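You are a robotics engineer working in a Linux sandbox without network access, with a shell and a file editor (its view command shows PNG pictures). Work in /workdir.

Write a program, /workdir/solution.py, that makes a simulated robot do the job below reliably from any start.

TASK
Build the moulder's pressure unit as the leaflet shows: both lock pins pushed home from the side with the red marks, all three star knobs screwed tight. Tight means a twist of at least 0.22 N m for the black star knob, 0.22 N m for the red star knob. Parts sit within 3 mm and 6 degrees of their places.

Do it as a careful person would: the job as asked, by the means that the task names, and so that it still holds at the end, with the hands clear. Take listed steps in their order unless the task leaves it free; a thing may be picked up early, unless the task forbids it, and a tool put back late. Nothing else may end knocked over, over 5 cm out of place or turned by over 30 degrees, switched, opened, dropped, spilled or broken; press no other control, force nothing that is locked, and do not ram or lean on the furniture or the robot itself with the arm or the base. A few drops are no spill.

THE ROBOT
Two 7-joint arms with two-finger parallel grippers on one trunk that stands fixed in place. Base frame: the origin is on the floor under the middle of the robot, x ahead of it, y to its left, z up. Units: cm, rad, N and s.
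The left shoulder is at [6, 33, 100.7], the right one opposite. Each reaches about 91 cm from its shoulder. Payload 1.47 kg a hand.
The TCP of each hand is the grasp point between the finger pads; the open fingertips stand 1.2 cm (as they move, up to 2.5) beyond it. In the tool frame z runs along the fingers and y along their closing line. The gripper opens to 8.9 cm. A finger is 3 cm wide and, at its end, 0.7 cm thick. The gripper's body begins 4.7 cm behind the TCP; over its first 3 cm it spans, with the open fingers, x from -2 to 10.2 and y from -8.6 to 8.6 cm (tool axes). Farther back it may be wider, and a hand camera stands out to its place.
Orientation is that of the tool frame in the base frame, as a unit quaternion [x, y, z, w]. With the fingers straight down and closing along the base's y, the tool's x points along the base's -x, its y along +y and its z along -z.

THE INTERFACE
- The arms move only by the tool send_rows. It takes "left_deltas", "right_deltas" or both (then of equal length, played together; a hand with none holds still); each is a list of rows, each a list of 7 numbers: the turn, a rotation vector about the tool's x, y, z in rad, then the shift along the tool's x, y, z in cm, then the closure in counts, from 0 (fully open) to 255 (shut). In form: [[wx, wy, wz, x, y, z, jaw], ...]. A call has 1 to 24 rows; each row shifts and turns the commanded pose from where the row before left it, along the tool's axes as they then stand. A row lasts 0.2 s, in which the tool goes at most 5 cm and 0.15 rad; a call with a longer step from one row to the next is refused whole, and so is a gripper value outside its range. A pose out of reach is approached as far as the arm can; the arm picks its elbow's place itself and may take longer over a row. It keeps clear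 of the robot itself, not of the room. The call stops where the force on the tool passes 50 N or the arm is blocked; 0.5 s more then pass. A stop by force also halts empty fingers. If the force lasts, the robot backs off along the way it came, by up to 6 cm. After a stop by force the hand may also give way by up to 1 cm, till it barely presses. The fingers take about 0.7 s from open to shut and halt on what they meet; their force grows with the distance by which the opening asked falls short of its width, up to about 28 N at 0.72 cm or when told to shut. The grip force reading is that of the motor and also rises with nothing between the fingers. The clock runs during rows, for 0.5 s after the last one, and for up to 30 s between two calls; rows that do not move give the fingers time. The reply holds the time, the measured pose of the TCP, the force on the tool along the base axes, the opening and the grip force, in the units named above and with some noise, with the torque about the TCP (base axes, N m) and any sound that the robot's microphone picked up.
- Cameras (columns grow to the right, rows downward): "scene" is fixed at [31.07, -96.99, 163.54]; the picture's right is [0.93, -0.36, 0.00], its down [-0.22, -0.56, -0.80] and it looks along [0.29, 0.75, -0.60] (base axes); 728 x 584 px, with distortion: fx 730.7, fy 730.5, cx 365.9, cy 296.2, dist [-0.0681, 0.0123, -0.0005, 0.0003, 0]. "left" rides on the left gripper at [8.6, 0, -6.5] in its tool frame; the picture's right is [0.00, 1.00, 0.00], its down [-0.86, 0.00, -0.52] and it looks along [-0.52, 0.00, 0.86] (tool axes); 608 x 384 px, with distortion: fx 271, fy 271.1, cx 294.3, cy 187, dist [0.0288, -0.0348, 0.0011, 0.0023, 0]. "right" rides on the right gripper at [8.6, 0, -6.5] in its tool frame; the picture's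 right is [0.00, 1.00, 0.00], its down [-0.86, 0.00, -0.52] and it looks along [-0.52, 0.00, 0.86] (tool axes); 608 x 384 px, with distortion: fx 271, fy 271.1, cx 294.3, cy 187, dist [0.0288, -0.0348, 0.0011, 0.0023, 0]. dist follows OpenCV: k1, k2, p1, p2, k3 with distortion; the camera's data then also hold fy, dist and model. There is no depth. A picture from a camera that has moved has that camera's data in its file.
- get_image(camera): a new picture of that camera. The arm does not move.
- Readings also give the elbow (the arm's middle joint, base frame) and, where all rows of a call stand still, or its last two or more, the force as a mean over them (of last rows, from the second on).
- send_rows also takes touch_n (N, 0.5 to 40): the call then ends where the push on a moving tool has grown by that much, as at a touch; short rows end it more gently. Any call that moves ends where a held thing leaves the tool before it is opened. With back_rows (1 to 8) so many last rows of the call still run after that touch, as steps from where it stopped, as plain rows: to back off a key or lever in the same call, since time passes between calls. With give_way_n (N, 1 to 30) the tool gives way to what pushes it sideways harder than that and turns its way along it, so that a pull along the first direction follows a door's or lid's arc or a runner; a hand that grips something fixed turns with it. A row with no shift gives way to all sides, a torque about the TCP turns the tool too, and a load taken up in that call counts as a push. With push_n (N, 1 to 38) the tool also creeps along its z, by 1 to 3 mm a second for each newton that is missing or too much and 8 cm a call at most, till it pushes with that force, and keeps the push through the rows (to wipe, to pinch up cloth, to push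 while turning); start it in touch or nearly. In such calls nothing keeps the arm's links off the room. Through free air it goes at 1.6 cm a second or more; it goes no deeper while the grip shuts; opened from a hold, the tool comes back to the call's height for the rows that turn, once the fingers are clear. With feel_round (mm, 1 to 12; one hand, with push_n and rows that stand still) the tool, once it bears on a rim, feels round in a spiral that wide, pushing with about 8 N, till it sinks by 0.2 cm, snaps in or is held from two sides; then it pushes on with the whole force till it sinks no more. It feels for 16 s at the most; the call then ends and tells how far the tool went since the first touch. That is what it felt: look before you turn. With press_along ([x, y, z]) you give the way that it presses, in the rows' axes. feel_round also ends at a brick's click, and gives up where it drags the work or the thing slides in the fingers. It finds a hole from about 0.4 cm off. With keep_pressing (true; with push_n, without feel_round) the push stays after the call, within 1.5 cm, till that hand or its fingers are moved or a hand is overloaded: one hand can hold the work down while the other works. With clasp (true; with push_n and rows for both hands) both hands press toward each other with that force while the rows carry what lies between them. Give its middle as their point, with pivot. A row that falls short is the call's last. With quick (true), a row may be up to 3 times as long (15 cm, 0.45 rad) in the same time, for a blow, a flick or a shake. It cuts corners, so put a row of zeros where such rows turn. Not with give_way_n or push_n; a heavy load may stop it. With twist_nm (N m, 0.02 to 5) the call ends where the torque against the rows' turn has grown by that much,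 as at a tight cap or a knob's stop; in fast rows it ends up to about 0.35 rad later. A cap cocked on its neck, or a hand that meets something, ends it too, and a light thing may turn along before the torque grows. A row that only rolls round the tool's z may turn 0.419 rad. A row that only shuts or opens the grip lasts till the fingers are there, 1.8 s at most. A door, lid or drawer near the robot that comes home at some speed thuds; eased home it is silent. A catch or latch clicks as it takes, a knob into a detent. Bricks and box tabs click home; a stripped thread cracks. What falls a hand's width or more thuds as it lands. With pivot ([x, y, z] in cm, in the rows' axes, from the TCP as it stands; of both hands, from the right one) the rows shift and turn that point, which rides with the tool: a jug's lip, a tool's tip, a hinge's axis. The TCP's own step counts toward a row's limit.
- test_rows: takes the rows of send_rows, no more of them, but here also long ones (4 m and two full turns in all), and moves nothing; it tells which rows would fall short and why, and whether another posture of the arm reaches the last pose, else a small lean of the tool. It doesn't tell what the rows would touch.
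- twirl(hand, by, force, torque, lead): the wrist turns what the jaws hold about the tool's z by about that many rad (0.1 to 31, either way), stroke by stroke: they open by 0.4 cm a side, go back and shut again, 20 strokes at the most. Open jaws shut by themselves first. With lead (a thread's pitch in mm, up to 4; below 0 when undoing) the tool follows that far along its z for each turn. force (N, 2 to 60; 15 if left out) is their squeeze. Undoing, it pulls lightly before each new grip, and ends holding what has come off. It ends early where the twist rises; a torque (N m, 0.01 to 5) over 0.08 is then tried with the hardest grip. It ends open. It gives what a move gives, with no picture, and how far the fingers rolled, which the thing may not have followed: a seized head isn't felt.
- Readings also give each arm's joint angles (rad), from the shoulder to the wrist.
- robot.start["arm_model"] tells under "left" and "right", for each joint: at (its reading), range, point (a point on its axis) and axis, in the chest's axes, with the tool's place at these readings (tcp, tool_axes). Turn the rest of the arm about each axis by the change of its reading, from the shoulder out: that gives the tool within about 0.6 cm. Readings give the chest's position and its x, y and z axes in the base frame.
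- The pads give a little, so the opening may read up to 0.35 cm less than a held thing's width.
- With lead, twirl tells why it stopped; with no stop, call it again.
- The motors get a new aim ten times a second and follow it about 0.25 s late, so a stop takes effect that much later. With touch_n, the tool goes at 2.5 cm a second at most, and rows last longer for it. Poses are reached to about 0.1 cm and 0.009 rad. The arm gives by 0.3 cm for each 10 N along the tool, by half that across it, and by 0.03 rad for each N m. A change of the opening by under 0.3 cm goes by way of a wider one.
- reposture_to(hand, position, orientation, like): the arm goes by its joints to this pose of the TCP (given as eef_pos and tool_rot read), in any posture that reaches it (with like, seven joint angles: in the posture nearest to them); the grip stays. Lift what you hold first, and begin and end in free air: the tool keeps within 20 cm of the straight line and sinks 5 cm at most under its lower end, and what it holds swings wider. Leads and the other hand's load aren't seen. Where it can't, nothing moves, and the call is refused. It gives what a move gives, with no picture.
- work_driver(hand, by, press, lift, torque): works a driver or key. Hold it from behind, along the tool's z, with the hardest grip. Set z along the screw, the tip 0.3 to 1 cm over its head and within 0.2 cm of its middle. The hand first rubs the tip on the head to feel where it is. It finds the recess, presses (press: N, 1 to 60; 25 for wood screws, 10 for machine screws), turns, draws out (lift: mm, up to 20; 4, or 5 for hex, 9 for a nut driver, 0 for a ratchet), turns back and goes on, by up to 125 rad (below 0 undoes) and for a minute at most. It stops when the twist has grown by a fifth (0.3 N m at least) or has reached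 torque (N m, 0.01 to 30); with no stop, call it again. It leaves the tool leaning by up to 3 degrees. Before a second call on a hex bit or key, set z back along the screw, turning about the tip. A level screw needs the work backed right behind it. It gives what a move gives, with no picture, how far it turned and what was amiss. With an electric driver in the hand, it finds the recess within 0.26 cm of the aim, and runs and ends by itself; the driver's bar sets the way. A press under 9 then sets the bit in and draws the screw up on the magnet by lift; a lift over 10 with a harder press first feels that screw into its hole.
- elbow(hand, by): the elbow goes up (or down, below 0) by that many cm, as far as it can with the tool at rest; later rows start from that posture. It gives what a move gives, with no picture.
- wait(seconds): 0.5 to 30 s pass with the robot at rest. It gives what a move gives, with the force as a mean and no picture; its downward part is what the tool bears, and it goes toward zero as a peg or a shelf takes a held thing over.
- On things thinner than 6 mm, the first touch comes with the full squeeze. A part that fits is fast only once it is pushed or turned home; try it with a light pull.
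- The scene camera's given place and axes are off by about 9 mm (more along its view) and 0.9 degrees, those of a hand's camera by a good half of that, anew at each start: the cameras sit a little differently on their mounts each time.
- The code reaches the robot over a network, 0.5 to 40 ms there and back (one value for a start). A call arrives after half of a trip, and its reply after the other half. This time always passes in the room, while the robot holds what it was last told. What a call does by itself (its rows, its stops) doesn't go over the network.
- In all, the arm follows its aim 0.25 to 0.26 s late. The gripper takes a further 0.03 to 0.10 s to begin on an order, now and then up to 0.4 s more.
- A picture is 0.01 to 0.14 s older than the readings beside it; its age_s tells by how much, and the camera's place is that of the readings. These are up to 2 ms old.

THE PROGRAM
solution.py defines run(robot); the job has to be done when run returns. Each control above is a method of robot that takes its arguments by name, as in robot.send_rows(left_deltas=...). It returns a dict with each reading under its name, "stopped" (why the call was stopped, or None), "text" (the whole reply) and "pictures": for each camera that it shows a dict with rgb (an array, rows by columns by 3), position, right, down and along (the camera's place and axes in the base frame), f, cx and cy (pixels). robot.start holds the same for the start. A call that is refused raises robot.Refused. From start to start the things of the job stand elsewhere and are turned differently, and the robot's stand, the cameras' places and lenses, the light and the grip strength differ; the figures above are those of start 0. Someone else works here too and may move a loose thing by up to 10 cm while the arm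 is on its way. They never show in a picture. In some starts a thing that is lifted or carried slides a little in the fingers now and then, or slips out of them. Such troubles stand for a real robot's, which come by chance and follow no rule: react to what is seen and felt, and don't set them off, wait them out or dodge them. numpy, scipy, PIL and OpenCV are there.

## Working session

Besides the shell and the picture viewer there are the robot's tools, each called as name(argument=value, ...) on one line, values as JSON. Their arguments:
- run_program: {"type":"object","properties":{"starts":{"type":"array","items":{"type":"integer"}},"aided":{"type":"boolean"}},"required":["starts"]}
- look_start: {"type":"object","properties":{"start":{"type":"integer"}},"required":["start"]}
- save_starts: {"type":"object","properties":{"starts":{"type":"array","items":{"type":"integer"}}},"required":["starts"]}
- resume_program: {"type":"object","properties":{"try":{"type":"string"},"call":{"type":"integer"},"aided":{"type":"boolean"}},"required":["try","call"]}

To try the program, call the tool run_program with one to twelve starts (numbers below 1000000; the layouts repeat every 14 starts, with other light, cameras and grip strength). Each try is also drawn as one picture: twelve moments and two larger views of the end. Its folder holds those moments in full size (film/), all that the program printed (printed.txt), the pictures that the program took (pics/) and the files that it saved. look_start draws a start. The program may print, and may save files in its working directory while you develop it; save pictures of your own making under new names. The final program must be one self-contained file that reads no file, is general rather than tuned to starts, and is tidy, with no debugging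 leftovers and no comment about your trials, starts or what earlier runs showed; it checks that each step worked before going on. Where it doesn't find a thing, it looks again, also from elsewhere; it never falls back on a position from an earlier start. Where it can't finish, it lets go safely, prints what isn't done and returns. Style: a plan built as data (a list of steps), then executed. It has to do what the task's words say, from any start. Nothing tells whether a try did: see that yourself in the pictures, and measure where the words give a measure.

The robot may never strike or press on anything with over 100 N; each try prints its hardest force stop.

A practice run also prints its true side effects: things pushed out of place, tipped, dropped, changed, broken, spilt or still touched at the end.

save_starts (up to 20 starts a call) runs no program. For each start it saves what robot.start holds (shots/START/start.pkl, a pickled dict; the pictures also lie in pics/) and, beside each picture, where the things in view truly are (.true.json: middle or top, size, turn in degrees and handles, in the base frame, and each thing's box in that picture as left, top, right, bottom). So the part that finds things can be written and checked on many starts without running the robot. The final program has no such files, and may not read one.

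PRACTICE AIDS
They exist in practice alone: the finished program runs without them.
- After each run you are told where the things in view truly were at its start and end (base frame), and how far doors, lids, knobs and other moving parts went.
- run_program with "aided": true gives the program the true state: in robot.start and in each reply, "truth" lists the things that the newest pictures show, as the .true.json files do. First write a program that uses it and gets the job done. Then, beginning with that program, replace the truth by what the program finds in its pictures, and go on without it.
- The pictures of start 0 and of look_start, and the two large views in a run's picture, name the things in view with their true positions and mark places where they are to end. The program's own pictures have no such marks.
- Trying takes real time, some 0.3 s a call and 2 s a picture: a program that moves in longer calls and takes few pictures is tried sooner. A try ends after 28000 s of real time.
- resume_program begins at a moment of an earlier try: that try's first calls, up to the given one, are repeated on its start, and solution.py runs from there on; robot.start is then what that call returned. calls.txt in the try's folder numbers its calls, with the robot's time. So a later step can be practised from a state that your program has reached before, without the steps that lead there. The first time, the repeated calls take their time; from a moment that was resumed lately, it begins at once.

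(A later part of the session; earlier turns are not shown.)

```bash
cd /workdir; cat runs/014*/printed.txt | cut -c1-250; python3 - <<'EOF'
import pickle,glob,cv2,numpy as np
ims=[]
for f in sorted(glob.glob('runs/01[34]_*/pics.pkl'),key=lambda f:int(f.split('start')[1].split('/')[0])%14):
    P=[p for p in pickle.load(open(f,'rb')) if p['cam']=='right' and p['tag']=='survey']
    im=cv2.resize(P[0]['rgb'][...,::-1],(486,307),interpolation=cv2.INTER_AREA).copy(); cv2.putText(im,f.split('/')[1],(5,20),0,0.6,(0,255,255),2); ims.append(im)
while len(ims)%4: ims.append(ims[0]*0)
cv2.imwrite('tmp/a.png',np.vstack([np.hstack(ims[i:i+4]) for i in range(0,len(ims),4)]))
EOF
```

```text
real 81.48921227455139 18
real 78.30891060829163 17
real 77.03013968467712 17
no ik bed
no ik bed
no ik bed
real 75.21798992156982 16
no ik bed
no ik bed
no ik bed
no ik bed
no ik bed
no ik bed
no ik bed
no ik bed
no ik bed
real 68.74674153327942 15
real 84.08070635795593 18
no ik bed
no ik bed
no ik bed
no ik bed
no ik bed
no ik bed
no ik bed
no ik bed
no ik bed
real 71.66918730735779 16
real 83.48517179489136 18
no ik bed
no ik bed
no ik bed
real 80.40877199172974 17
real 85.04365038871765 18
```

View /workdir/tmp/a.png

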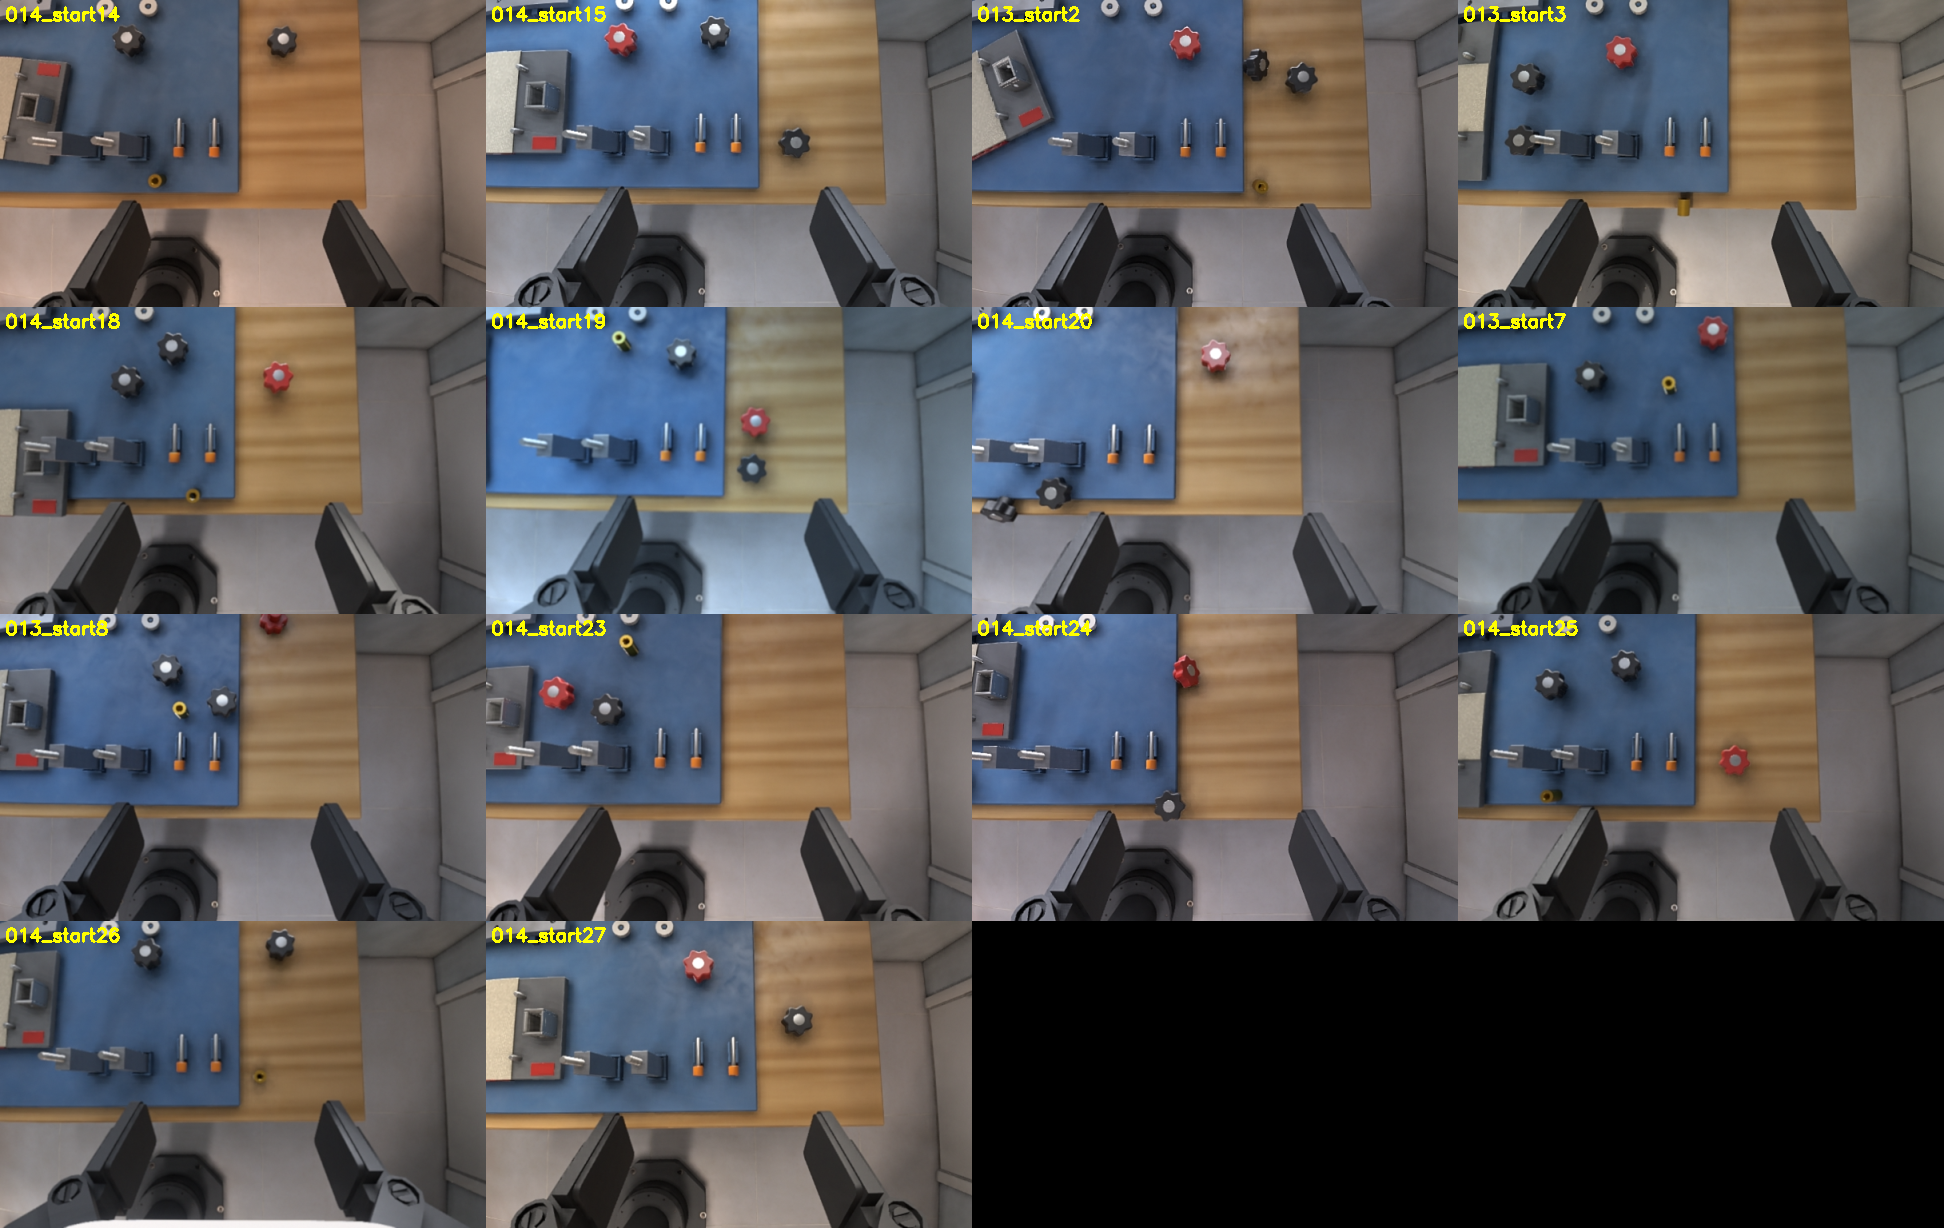

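```bash
cd /workdir; ls; ls src tmp runs; wc -l src/* tmp/*.py
```

```text
pics
runs
shots
solution.py
src
start0
tmp
runs:
002_start0
003_start1
004_start1
005_start1
006_start1
007_start1
008_start1
009_start1
010_start1
011_start1
012_start1
013_start2
013_start3
013_start7
013_start8
014_start14
014_start15
014_start18
014_start19
014_start20
014_start23
014_start24
014_start25
014_start26
014_start27

src:
a_geom.py
b_shape.py
d_arm.py

tmp:
a.png
b.png
ba.py
ba1.pkl
ba1.py
ba2.pkl
ba2.py
ba3.py
ba4.pkl
ba4.py
ba5.py
crop.py
dims.py
exp0.py
grip.py
kin0.py
m0.png
m12.png
m4.png
m8.png
meas.py
mont.py
ortho.py
sheet.py
  100 src/a_geom.py
  116 src/b_shape.py
  159 src/d_arm.py
   84 tmp/ba.py
   16 tmp/ba1.py
   16 tmp/ba2.py
   17 tmp/ba3.py
   16 tmp/ba4.py
   16 tmp/ba5.py
    8 tmp/crop.py
   30 tmp/dims.py
  108 tmp/exp0.py
   18 tmp/grip.py
   76 tmp/kin0.py
   23 tmp/meas.py
   18 tmp/mont.py
   16 tmp/ortho.py
    9 tmp/sheet.py
  846 total
```

```bash
cd /workdir; cat src/a_geom.py src/b_shape.py src/d_arm.py; cat solution.py
```

```text
import itertools
from dataclasses import dataclass, field

import cv2
import numpy as np
from scipy import ndimage
from scipy.spatial.transform import Rotation

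# ---------------------------------------------------------------- geometry

X, Y, Z = np.eye(3)


def unit(v):
    v = np.asarray(v, float)
    return v / np.maximum(np.linalg.norm(v, axis=-1, keepdims=True), 1e-12)


def pose(position=(0, 0, 0), rotation=None):
    T = np.eye(4)
    T[:3, 3] = position
    if rotation is not None:
        T[:3, :3] = rotation
    return T


def shift(x=0.0, y=0.0, z=0.0):
    return pose((x, y, z))


def rotation(vector):
    return Rotation.from_rotvec(vector).as_matrix()


def turn(axis, degrees):
    return pose(rotation=rotation(unit(axis) * np.radians(degrees)))


def rotation_vector(R):
    return Rotation.from_matrix(R).as_rotvec()


def inverse(T):
    out = np.zeros_like(T)
    out[..., :3, :3] = np.swapaxes(T[..., :3, :3], -1, -2)
    out[..., :3, 3] = -np.einsum("...ij,...j->...i", out[..., :3, :3], T[..., :3, 3])
    out[..., 3, 3] = 1
    return out


def apply(T, points):
    return np.asarray(points, float) @ T[:3, :3].T + T[:3, 3]


def moved(T, offset):
    return pose(offset) @ T


def nudge(step):
    """The pose of a small step: a rotation vector, then a shift."""
    return pose(step[3:], rotation(step[:3]))


def step_of(T):
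    return np.r_[rotation_vector(T[:3, :3]), T[:3, 3]]


def frame(position, z, y):
    """The pose with the given z axis whose y axis is nearest to y."""
    z = unit(z)
    x = unit(np.cross(y, z))
    return pose(position, np.column_stack([x, np.cross(z, x), z]))


def angle_between(a, b):
    return np.degrees(np.arccos(np.clip(np.sum(unit(a) * unit(b), axis=-1), -1, 1)))


def heading(degrees):
    return np.array([np.cos(np.radians(degrees)), np.sin(np.radians(degrees)), 0.0])


def yaw_of(T):
    return np.degrees(np.arctan2(T[1, 0], T[0, 0]))


def gap(A, B):
    """Distance (cm) and angle (degrees) between two poses."""
    step = step_of(inverse(A) @ B)
    return np.linalg.norm(step[3:]), np.degrees(np.linalg.norm(step[:3]))


def blend(A, B, share):
    R = A[:3, :3] @ rotation(share * rotation_vector(A[:3, :3].T @ B[:3, :3]))
    return pose(A[:3, 3] + share * (B[:3, 3] - A[:3, 3]), R)


def skew(v):
    return np.cross(np.eye(3), v)


# ---------------------------------------------------------------- shapes


class Shape:
    """A rigid thing made of boxes and upright cylinders, with the edges that a picture shows of it."""

    def __init__(self, spacing=0.4):
        self.spacing = spacing
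        self.centres, self.halves = np.zeros((0, 3)), np.zeros((0, 3))
        self.round = np.zeros(0, bool)
        self.edge_points, self.edge_ways = np.zeros((0, 3)), np.zeros((0, 3))
        self.edge_trust = np.zeros(0)
        self.barrels = []

    def count(self, length):
        return max(2, int(length / self.spacing + 0.513))

    def solid(self, size, z0, z1, at=(0, 0), is_round=False):
        self.centres = np.vstack([self.centres, [*at, (z0 + z1) / 2]])
        self.halves = np.vstack([self.halves, [size[0] / 2, size[1] / 2, (z1 - z0) / 2]])
        self.round = np.append(self.round, is_round)
        return self

    def edge(self, points, ways, trust):
        if trust:
            self.edge_points = np.vstack([self.edge_points, points])
            self.edge_ways = np.vstack([self.edge_ways, np.broadcast_to(unit(ways), points.shape)])
            self.edge_trust = np.r_[self.edge_trust, np.full(len(points), trust)]
        return self

    def line(self, a, b, trust=1.0):
        a, b = np.array(a, float), np.array(b, float)
        n = self.count(np.linalg.norm(b - a))
        return self.edge(a + np.outer((np.arange(n) + 1) / (n + 1), b - a), b - a, trust)

    def outline(self, size, z, at=(0, 0), trust=1.0):
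        corners = np.array([[1, 1], [-1, 1], [-1, -1], [1, -1]]) * np.array(size) / 2 + at
        for a, b in zip(corners, np.roll(corners, 1, axis=0)):
            self.line([*a, z], [*b, z], trust)
        return self

    def ring(self, diameter, z, at=(0, 0), trust=1.0, lobes=0, depth=0.0):
        n = max(16, self.count(np.pi * diameter)) if not lobes else 8 * lobes

        def point(a):
            radius = diameter / 2 - depth * (1 - np.cos(lobes * a)) / 2
            return np.column_stack([at[0] + radius * np.cos(a), at[1] + radius * np.sin(a), np.full(n, z)])

        angles = np.arange(n) * 2 * np.pi / n
        return self.edge(point(angles), point(angles + 0.01) - point(angles - 0.01), trust)

    def box(self, size, z0, z1, at=(0, 0), trust=(0.5, 1.0, 1.0)):
        """trust: how clearly its lower, upright and upper edges show."""
        self.solid(size, z0, z1, at)
        self.outline(size, z0, at, trust[0]).outline(size, z1, at, trust[2])
        for signs in itertools.product((-0.5, 0.5), repeat=2):
            corner = np.array(at) + np.array(signs) * size
            self.line([*corner, z0], [*corner, z1], trust[1])
        return self

    def cylinder(self, diameter, z0, z1, at=(0, 0), trust=(0.5, 1.0, 1.0)):
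        self.solid((diameter, diameter), z0, z1, at, True)
        self.ring(diameter, z0, at, trust[0]).ring(diameter, z1, at, trust[2])
        if trust[1]:
            self.barrels.append((np.array(at, float), diameter / 2, z0, z1, trust[1]))
        return self

    def edges_from(self, eye):
        """Points, ways and trust of all edges, with the outlines of round solids as seen from eye."""
        points, ways, trust = [self.edge_points], [self.edge_ways], [self.edge_trust]
        for at, radius, z0, z1, weight in self.barrels:
            offset = eye[:2] - at
            distance = np.linalg.norm(offset)
            if distance > 1.05 * radius:
                n = self.count(z1 - z0)
                heights = z0 + (z1 - z0) * (np.arange(n) + 1) / (n + 1)
                for side in (-1, 1):
                    a = np.arctan2(offset[1], offset[0]) + side * np.arccos(radius / distance)
                    points.append(np.column_stack([np.tile(at + radius * np.array([np.cos(a), np.sin(a)]), (n, 1)), heights]))
                    ways.append(np.tile(Z, (n, 1)))
                    trust.append(np.full(n, weight))
        return np.vstack(points), np.vstack(ways), np.concatenate(trust)

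    def entry(self, eye, targets, grow=0.0):
        """For each solid and each ray from eye (0) to a target (1): where the ray enters, or infinity."""
        ray = (targets - eye)[None]
        ray = np.where(np.abs(ray) < 1e-9, 1e-9, ray)
        start = (eye - self.centres)[:, None]
        half = np.maximum(self.halves + grow, 1e-3)[:, None]
        a, b = (-half - start) / ray, (half - start) / ray
        near, far = np.minimum(a, b).max(-1), np.maximum(a, b).min(-1)
        if self.round.any():
            flat, base = ray[..., :2], start[self.round][..., :2]
            aa, bb = (flat ** 2).sum(-1), (flat * base).sum(-1)
            square = bb ** 2 - aa * ((base ** 2).sum(-1) - half[self.round][..., 0] ** 2)
            root = np.sqrt(np.maximum(square, 0))
            near[self.round] = np.where(square > 0, np.maximum(near[self.round], (-bb - root) / aa), np.inf)
            far[self.round] = np.minimum(far[self.round], (root - bb) / aa)
        return np.where((near < far) & (near > 0), near, np.inf)

    def hides(self, eye, targets, grow=0.0):
        return (self.entry(eye, targets, grow) < 1).any(0)

    def distance(self, points):
        """Signed distance of points (..., 3) from the shape."""
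        nearest = np.full(points.shape[:-1], np.inf)
        for centre, half, is_round in zip(self.centres, self.halves, self.round):
            d = np.abs(points - centre)
            if is_round:
                d = np.stack([np.hypot(d[..., 0], d[..., 1]) - half[0], d[..., 2] - half[2]], -1)
            else:
                d = d - half
            nearest = np.minimum(nearest, np.sqrt((np.maximum(d, 0) ** 2).sum(-1)) + np.minimum(d.max(-1), 0))
        return nearest

# ---------------------------------------------------------------- arms

FULL_OPENING = 8.9
SHUT = 255


class Trouble(Exception):
    """A step did not go as meant."""


def tip_reach(opening):
    """How far the fingertips stand beyond the TCP."""
    return np.sqrt(5.5 ** 2 - (np.minimum(opening, FULL_OPENING) / 2 - 0.9) ** 2) - 3.0


def jaw_for(opening):
    return float(np.interp(opening, [0, 0.57, 1.18, 2.61, 4.67, 6.78, FULL_OPENING], [SHUT, 240, 220, 180, 120, 60, 0]))


def leaning(position, towards, tilt):
    """A tool pose with the camera towards a heading and the fingers leaning that way from straight down."""
    a = np.radians(tilt)
    return frame(position, np.sin(a) * heading(towards) - np.cos(a) * Z, heading(towards - 90))


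class Link:
    """The robot together with its latest readings."""

    def __init__(self, robot):
        self.robot = robot
        self.readings = dict(robot.start)

    def call(self, control, **arguments):
        try:
            reply = getattr(self.robot, control)(**arguments)
        except self.robot.Refused as refusal:
            raise Trouble(f"{control} was refused: {refusal}") from refusal
        self.readings.update(reply)
        return reply


class Arm:
    def __init__(self, link, side):
        self.link, self.side = link, side
        self.sign = 1 if side == "left" else -1
        model, chest = link.readings["arm_model"][side], np.array(link.readings["chest position"])
        self.zero = np.array(model["at"])
        self.low, self.high = (np.array(model["range"]) + [0.12, -0.12]).T
        self.low[3] = 0.55
        self.points, self.axes = np.array(model["point"]) + chest, unit(model["axis"])
        self.home = pose(np.array(model["tcp"]) + chest, Rotation.from_matrix(np.array(model["tool_axes"]).T).as_matrix())
        self.shoulder = self.points[0]
        self.aim = self.tool
        self.jaw = jaw_for(self.opening)
        self.mount = np.eye(4)
        self.held, self.hold = None, None

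    def reading(self, name):
        return np.array(self.link.readings[f"{self.side}_{name}"], float)

    @property
    def tool(self):
        return pose(self.reading("eef_pos"), Rotation.from_quat(self.reading("tool_rot")).as_matrix())

    @property
    def opening(self):
        return float(self.reading("opening"))

    @property
    def joints(self):
        return self.reading("joint angles")

    def bearing(self, position):
        return np.degrees(np.arctan2(position[1] - self.shoulder[1], position[0] - self.shoulder[0]))

    def forward(self, joints):
        """Tool poses, and the points and axes of the joints, for rows of joint angles."""
        change = np.atleast_2d(joints) - self.zero
        T = np.tile(np.eye(4), (len(change), 1, 1))
        points, axes = np.empty((2, len(change), 7, 3))
        for j, (point, axis) in enumerate(zip(self.points, self.axes)):
            points[:, j], axes[:, j] = T[:, :3, :3] @ point + T[:, :3, 3], T[:, :3, :3] @ axis
            K, angle = skew(axis), change[:, j, None, None]
            T[:, :3, :3] = T[:, :3, :3] @ (np.eye(3) + np.sin(angle) * K + (1 - np.cos(angle)) * K @ K)
            T[:, :3, 3] = points[:, j] - T[:, :3, :3] @ point
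        return T @ self.home, points, axes

    def solve(self, tools):
        """Joint angles, with the elbow up, for tool poses; and whether each pose is reached."""
        tools = np.reshape(tools, (-1, 4, 4))
        wrist = tools[:, :3, 3] - 12 * tools[:, :3, 2] - self.shoulder
        joints = np.tile([0, 0.4, 0, 1.4, 0, 1.3, 0], (len(tools), 1))
        joints[:, 0] = np.arctan2(wrist[:, 1], wrist[:, 0]) * self.axes[0, 2]
        T, _, axes = self.forward(joints)
        swing = unit(np.cross(tools[:, :3, 2], T[:, :3, 2])) * np.radians(angle_between(tools[:, :3, 2], T[:, :3, 2]))[:, None]
        wanted = Rotation.from_rotvec(swing).apply(tools[:, :3, 0])
        joints[:, 6] = np.arctan2((np.cross(T[:, :3, 0], wanted) * axes[:, 6]).sum(1), (T[:, :3, 0] * wanted).sum(1))
        miss, busy = np.zeros(len(tools)), np.arange(len(tools))
        for _ in range(30):
            joints = np.clip(joints, self.low, self.high)
            T, points, axes = self.forward(joints[busy])
            error = np.hstack([20 * rotation_vector(tools[busy, :3, :3] @ T[:, :3, :3].transpose(0, 2, 1)),
                               tools[busy, :3, 3] - T[:, :3, 3]])
            J = np.concatenate([20 * axes, np.cross(axes, T[:, None, :3, 3] - points)], 2)
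            step = (J @ np.linalg.solve(J.transpose(0, 2, 1) @ J + 3 * np.eye(6), error[..., None]))[..., 0]
            joints[busy] += step / np.maximum(1, np.abs(step).max(1, keepdims=True) / 0.4)
            miss[busy] = np.linalg.norm(error, axis=1)
            busy = busy[miss[busy] > 0.02]
            if not len(busy):
                break
        return np.clip(joints, self.low, self.high), miss < 0.05

    def send(self, steps, **options):
        """Play rows made of these steps; returns why the robot stopped early, or None."""
        for first in range(0, len(steps), 24):
            batch = steps[first:first + 24]
            reply = self.link.call("send_rows", **{f"{self.side}_deltas": [[*map(float, step), self.jaw] for step in batch]}, **options)
            for step in batch:
                self.aim = self.aim @ nudge(step)
            if reply["stopped"] or gap(self.aim, self.tool)[0] > 1.5:
                self.aim = self.tool
                return reply["stopped"] or "the hand fell short"
        return None

    def follow(self, *targets, pace=3.0, **options):
        """Go along straight lines through the targets, by pace cm a row."""
        steps, here = [], self.aim
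        for target in targets:
            distance, angle = gap(here, target)
            count = int(max(1, np.ceil(distance / pace), np.ceil(angle / 7.5)))
            way = [blend(here, target, k / count) for k in range(count + 1)]
            steps += [step_of(inverse(a) @ b) for a, b in zip(way, way[1:])]
            here = target
        return self.send(steps, **options)

    def move(self, *targets, **options):
        stopped = self.follow(*targets, **options)
        if stopped:
            raise Trouble(f"the {self.side} hand was stopped: {stopped}")

    def settle(self, target, tries=2):
        """Take out what the joints leave of the way to the target."""
        for _ in range(tries):
            distance, angle = gap(self.tool, target)
            if distance < 0.05 and angle < 0.25:
                break
            self.move(self.aim @ inverse(self.tool) @ target)

    def swing(self, target, joints):
        """Go by the joints to the target, in the given posture."""
        reply = self.link.call("reposture_to", hand=self.side, position=target[:3, 3].tolist(), like=joints.tolist(),
                               orientation=Rotation.from_matrix(target[:3, :3]).as_quat().tolist())
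        self.aim = self.tool if reply["stopped"] else target
        if reply["stopped"] or gap(self.tool, target)[0] > 1.5:
            raise Trouble(f"the {self.side} arm did not get through: {reply['stopped']}")

    def set_opening(self, opening):
        self.jaw = jaw_for(opening)
        self.send([np.zeros(6)])
import pickle,time
for f in ('a_geom','d_arm'): exec(open(f'/workdir/src/{f}.py').read())
def run(robot):
    t0=time.time(); link=Link(robot); A={s:Arm(link,s) for s in('left','right')}; pics=[]; seen={}
    CAM=pose([8.6,0,-6.5],np.column_stack([Y,unit([-.855,0,-.518]),unit([-.518,0,.855])]))
    def snap(a,tag):
        link.call('wait',seconds=0.5)
        r=link.call('get_image',camera=a.side); p=dict(r['pictures'][a.side]); p.update(cam=a.side,tag=tag,truth=r.get('truth'),q=a.joints)
        for g in A: p['T'+g]=A[g].tool; p['open'+g]=A[g].opening
        pics.append(p)
        for t in r['truth']: seen[t['name'],tuple(np.round(np.array(t['centre'])/1.0))]=t
    def go(a,T,tag):
        q,ok=a.solve(T)
        if not ok[0]: print('no ik',tag); return False
        try: a.swing(T,q[0])
        except Trouble as e: print(tag,e); return False
        if tag: snap(a,tag)
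        return True
    def at(eye,h,t):
        T=leaning([0,0,0],h,t); return moved(T,np.array(eye)-(T@CAM)[:3,3])
    def on(p,h,t,d):
        T=leaning([0,0,0],h,t); C=T@CAM; return moved(T,np.array(p)-d*C[:3,2]-C[:3,3])
    L,R=A['left'],A['right']; park=lambda a:leaning([42,44*a.sign,104],0,10)
    go(R,park(R),'')
    for a in (L,R):
        ys=(42,14) if a is L else (-30,-6)
        for x,y,t in((57,ys[0],35),(57,ys[1],35),(68,ys[1],45),(68,ys[0],45)): go(a,at([x,y,107],0,t),'survey')
        bed=np.array([t for t in seen.values() if 'bed' in t['name']][0]['centre']); bed[2]=76.4
        b=a.bearing(bed)
        for h,t in((-65,35),(0,52),(65,35),(0,12)):
            for d in (27,29,32):
                if go(a,on(bed,b+h,t,d),'bed'): break
        for t in list(seen.values()):
            c=np.array(t['centre'])
            if any(n in t['name'] for n in('knob','sleeve','guide','plate')) and (c[1]>10)==(a is L):
                r=np.hypot(*(c-a.shoulder)[:2])
                if t['tilt'] or 'sleeve' in t['name'] or r>78:
                    go(a,on(c,a.bearing(c),45 if r>68 else 30,21 if r>68 else 25),'close '+t['name'])
        go(a,park(a),'')
    pickle.dump(pics,open('pics.pkl','wb')); print('real',time.time()-t0,len(pics))
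```

```bash
cd /workdir; cat tmp/ba.py tmp/dims.py tmp/sheet.py tmp/crop.py
```

```text
import pickle,sys
for f in ('src/a_geom.py','src/b_shape.py','tmp/dims.py'): exec(open('/workdir/'+f).read())
np.set_printoptions(precision=3,suppress=True,linewidth=150)
def tipz(w): return 1.2+np.sqrt(5.5**2-(w/2-0.9)**2)-4.204
def fingers(w):
    s=Shape(); t=tipz(w)
    for k in(-1,1): s.solid((3.2,1.0),t-4,t,(0,k*(w/2+0.5))).solid((3.8,4),t-8,t-3.6,(0,k*(w/2+2)))
    return s
class V:
    def __init__(s,p):
        s.p=p; s.cam=p['cam']; s.nom=pose(p['position'],Rotation.from_matrix(np.column_stack([p['right'],p['down'],p['along']])).as_matrix())
        s.img=cv2.GaussianBlur(p['rgb'].astype('f4'),(0,0),0.6); s.k=np.array([p['f'],p['fy'],p['cx'],p['cy'],*p['dist'][:4]])
    def T(s): return s.nom@M[s.cam]
    def px(s,c,k=None):
        fx,fy,cx,cy,k1,k2,p1,p2=s.k+(LENS[s.cam] if k is None else k)
        x,y=c[...,0]/c[...,2],c[...,1]/c[...,2]; r=x*x+y*y; f=1+k1*r+k2*r*r
        return np.stack([fx*(x*f+2*p1*x*y+p2*(r+2*x*x))+cx,fy*(y*f+p1*(r+2*y*y)+2*p2*x*y)+cy],-1)
M={'left':np.eye(4),'right':np.eye(4),'scene':np.eye(4)}; LENS={c:np.zeros(8) for c in M}
def samples(v,name,T,S,bodies):
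    C=v.T(); eye=C[:3,3]; P,W,tr=S[name].edges_from(apply(inverse(T),eye)); Pw=apply(T,P); c=apply(inverse(C),Pw)
    ok=(c[:,2]>3)&(np.hypot(c[:,0],c[:,1])<1.15*c[:,2]); c[~ok]=[0,0,1]
    uv=v.px(c); H,Wd=v.img.shape[:2]; ok&=(uv[:,0]>6)&(uv[:,0]<Wd-7)&(uv[:,1]>6)&(uv[:,1]<H-7)
    for n2,T2 in bodies:
        I=inverse(T2); ok&=~S[n2].hides(apply(I,eye),apply(I,Pw),-0.02 if T2 is T else 0.1)
    for h in('left','right'):
        I=inverse(v.p['T'+h]); ok&=~fingers(v.p['open'+h]).hides(apply(I,eye),apply(I,Pw),0.15)
    t=v.px(c+0.01*W@T[:3,:3].T@C[:3,:3])-uv; t=unit(t); n=np.stack([-t[:,1],t[:,0]],-1)
    return np.flatnonzero(ok),uv[ok],n[ok],tr[ok]
def search(v,uv,n,R):
    s=np.arange(-R-1,R+1.01,0.5); t=np.stack([n[:,1],-n[:,0]],-1)
    prof=0
    for a in(-1,0,1):
        g=(uv[:,None]+s[None,:,None]*n[:,None]+a*t[:,None]).astype('f4')
        prof=prof+cv2.remap(v.img,g[...,0],g[...,1],cv2.INTER_CUBIC,borderMode=cv2.BORDER_REPLICATE)/3
    g=np.linalg.norm(prof[:,2:]-prof[:,:-2],axis=-1); s=s[1:-1]
    peak=(g[:,1:-1]>=g[:,2:])&(g[:,1:-1]>g[:,:-2]); sc=peak*np.sqrt(g[:,1:-1])*np.exp(-0.5*(s[1:-1]/(0.7*R))**2)
    i=sc.argmax(1)+1; k=np.arange(len(i)); a,b,c=g[k,i-1],g[k,i],g[k,i+1]
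    off=s[i]+0.25*(a-c)/np.minimum(a-2*b+c,-1e-6)
    return off,np.where(sc.max(1)>0,b,0)
def ba(views,bodies,D,free,R,sig,use=None,lens=False,flat=True,verbose=False):
    S=build(D); cams=sorted({v.cam for v in views}); nb=len(bodies); nl=8*len(cams) if lens else 0
    N=6*len(cams)+6*nb+len(free)+nl; H=np.zeros((N,N)); g=np.zeros(N); Sd=[build({**D,k:D[k]+1e-4}) for k in free]; st={}
    for v in views:
        C=v.T(); Ci=inverse(C)
        for b,(name,T) in enumerate(bodies):
            if use and not use(v,b): continue
            if np.linalg.norm(T[:3,3]-C[:3,3])>(38 if v.cam!='scene' else 300): continue
            idx,uv,n,tr=samples(v,name,T,S,bodies)
            if len(idx)<8: continue
            eye=apply(inverse(T),C[:3,3]); P=S[name].edges_from(eye)[0][idx]; A=Ci@T; c=apply(A,P)
            off,mag=search(v,uv,n,R)
            G=np.stack([((v.px(c+1e-4*e)-uv)*n).sum(1)/1e-4 for e in np.eye(3)],-1); Go=G@A[:3,:3]
            J=np.zeros((len(idx),N)); ic=6*cams.index(v.cam); J[:,ic:ic+6]=-np.hstack([np.cross(c,G),G])
            ib=6*len(cams)+6*b; J[:,ib:ib+6]=np.hstack([np.cross(P,Go),Go])
            for j,s2 in enumerate(Sd):
                P2=s2[name].edges_from(eye)[0]
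                J[:,6*len(cams)+6*nb+j]=((P2[idx]-P)*Go).sum(1)/1e-4
            if lens:
                for j in range(8): J[:,N-nl+8*cams.index(v.cam)+j]=((v.px(c,LENS[v.cam]+1e-4*np.eye(8)[j])-uv)*n).sum(1)/1e-4
            w=tr**2*np.clip((mag-3)/15,0,1)/(1+(off/sig)**2)**2
            H+=J.T@(J*w[:,None]); g+=J.T@(w*off); st.setdefault(name,[]).append(off[mag>8])
    pr=np.r_[np.tile([1/.02]*3+[1]*3,len(cams)),np.tile([5]*3+[.5]*3,nb),np.full(len(free),3.),np.tile([1,1,1,1,100,100,500,500],len(cams))[:nl]]**2
    H+=np.diag(pr)*0.3
    if flat:
        for b,(name,T) in enumerate(bodies):
            ib=6*len(cams)+6*b
            if name=='pin': continue
            e=T[:3,:3].T@np.cross(T[:3,2],Z)
            for k in(0,1): H[ib+k,ib+k]+=1e7; g[ib+k]+=1e7*e[k]
            z0=REST[b]; H[ib+5,ib+5]+=1e5; g[ib+5]+=1e5*(z0-T[2,3])
    x=np.linalg.solve(H,g); sd=np.sqrt(np.diag(np.linalg.inv(H)))
    for i,c in enumerate(cams): M[c]=M[c]@nudge(x[6*i:6*i+6])
    for b in range(nb): ib=6*len(cams)+6*b; bodies[b]=(bodies[b][0],bodies[b][1]@nudge(x[ib:ib+6]))
    for j,k in enumerate(free): D[k]+=x[6*len(cams)+6*nb+j]
    if lens:
        for i,c in enumerate(cams): LENS[c]=LENS[c]+x[N-nl+8*i:N-nl+8*i+8]
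    if verbose:
        print({k:round(float(np.median(np.abs(np.concatenate(a)))),2) for k,a in st.items()})
        print(' '.join(f"{k}={D[k]:.3f}({sd[6*len(cams)+6*nb+j]:.2f})" for j,k in enumerate(free)))
def draw(v,bodies,S,s=3):
    im=cv2.resize(v.p['rgb'][...,::-1],None,fx=s,fy=s,interpolation=cv2.INTER_CUBIC)
    for name,T in bodies:
        for u in samples(v,name,T,S,bodies)[1]: cv2.circle(im,tuple(np.round(((u+.5)*s-.5)*16).astype(int)),16,(0,255,255),-1,cv2.LINE_AA,4)
    return im
def build(D):
    S={}
    s=Shape(0.5); h=D['bed_h']
    s.solid((24,D['bed_w']),0,h).outline((D['pad_w'],D['pad_l']),h+D['pad_t'],trust=1.5)
    for k in(-1,1):
        w=D['bed_w']/2
        s.line((12*k,-w,h),(12*k,w,h),.4).line((12*k,-w,h),(5*k,-w,h),.4).line((12*k,w,h),(5*k,w,h),.4)
        s.outline((D['mark_w'],D['mark_l']),h+D['mark_t'],(k*D['mark_x'],D['mark_y']),1.5)
        s.box((D['sock_w'],D['sock_l']),h,D['sock_h'],(k*D['sock_x'],0),(0.3,0.5,0.5))
        for j in(-1,1): s.cylinder(D['dowel_d'],h,D['dowel_h'],(k*D['dowel_x'],j*D['dowel_y']),(0,0.5,0))
    S['bed']=s
    S['upright']=Shape().box((1.8,2.6),0,D['up_h'],trust=(0,1,1)).cylinder(D['stud_d'],D['up_h'],D['up_top'],trust=(0,0.7,0.3))
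    S['pin']=Shape(0.25).cylinder(D['head_d'],0,D['head_l'],trust=(1,1,1)).cylinder(D['pin_d'],D['head_l'],5.2,trust=(0,0.7,0))
    s=Shape().box((D['g_w'],D['g_l']),0,D['g_h'])
    for k in(-1,1): s.ring(D['g_hole'],D['g_h'],(0,k*D['g_y']))
    S['guide']=s
    s=Shape().box((D['t_w'],D['t_l']),0,D['t_h'],trust=(.5,.5,0)).box((D['p_w'],D['p_l']),D['t_h'],D['p_h'],trust=(1,1,1)).ring(D['fl_d'],D['p_h']+D['fl_t']).cylinder(D['boss_d'],D['p_h'],D['boss_h'],trust=(0,.7,.5)).cylinder(D['pstud_d'],D['boss_h'],D['p_top'],trust=(0,.7,.3))
    S['plate']=s
    S['sleeve']=Shape(0.25).cylinder(D['sl_d'],0,D['sl_h']).ring(D['sl_hole'],D['sl_h'],trust=0.5)
    s=Shape(0.5).box((D['bar_l'],D['bar_w']),0,D['bar_h'])
    for k in(-1,0,1): s.ring(D['bar_hole'],D['bar_h'],(k*D['bar_x'],0))
    S['bar']=s
    S['washer']=Shape(0.25).cylinder(D['w_d'],0,D['w_h']).ring(D['w_hole'],D['w_h'])
    s=Shape(0.25).cylinder(D['hub_d'],0,D['hub_h'],trust=(.7,.7,0)).solid((3.8,3.8),D['hub_h'],D['k_h'],is_round=True)
    s.ring(D['k_d'],D['k_h'],lobes=7,depth=D['k_depth']).ring(D['k_d'],D['hub_h'],lobes=7,depth=D['k_depth'],trust=.5).ring(D['cap_d'],D['cap_h'],trust=1.5)
    S['knob']=s
    return S
D0=dict(bed_h=1.2,bed_w=15,pad_w=10,pad_l=15,pad_t=0.05,mark_w=3.4,mark_l=1.8,mark_t=0.02,mark_x=9.6,mark_y=-6.1,sock_w=2.7,sock_l=3.5,sock_h=4.0,sock_x=10,dowel_d=0.6,dowel_h=2.6,dowel_x=5.9,dowel_y=4.5,
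 up_h=8,stud_d=0.8,up_top=10.5,head_d=1.4,head_l=1.2,pin_d=0.6,g_w=1.6,g_l=13,g_h=2.2,g_hole=0.8,g_y=4.5,t_w=10,t_l=11,t_h=1.0,p_w=13.6,p_l=11,p_h=2.0,fl_d=3.6,fl_t=0.1,boss_d=2.0,boss_h=3.4,pstud_d=0.8,p_top=8.4,
 sl_d=1.8,sl_h=2.3,sl_hole=0.9,bar_l=24,bar_w=3.2,bar_h=1,bar_hole=0.9,bar_x=10,w_d=2.6,w_h=0.5,w_hole=0.9,hub_d=1.8,hub_h=1.2,k_h=2.6,k_d=4.3,k_depth=0.45,cap_d=1.7,cap_h=2.65)
import sys,pickle,cv2,numpy as np
P=pickle.load(open(sys.argv[1],'rb'))
idx=eval(sys.argv[2]) if len(sys.argv)>2 else range(len(P))
ims=[]
for i in idx:
    p=P[i]; im=cv2.resize(p['rgb'][...,::-1],(608,384)).copy(); cv2.putText(im,f"{i} {p['tag']}",(5,20),0,0.6,(0,255,255),2); ims.append(im)
while len(ims)%3: ims.append(ims[0]*0)
cv2.imwrite('tmp/a.png',np.vstack([np.hstack(ims[i:i+3]) for i in range(0,len(ims),3)]))
print(len(P))
import sys,pickle,cv2,numpy as np
def crops(P,L,out='tmp/a.png',size=420,cols=4,gain=1.0):
    ims=[]
    for i,x,y,r in L:
        im=cv2.getRectSubPix(P[i]['rgb'][...,::-1].copy(),(2*r,2*r),(x,y))
        im=cv2.resize(im,(size,size),interpolation=cv2.INTER_CUBIC); im=np.clip(255*(im/255.)**(1/gain),0,255).astype('u1'); cv2.putText(im,str(i),(5,20),0,0.6,(0,255,255),2); ims.append(im)
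    while len(ims)%cols: ims.append(ims[0]*0)
    cv2.imwrite(out,np.vstack([np.hstack(ims[i:i+cols]) for i in range(0,len(ims),cols)]))
```

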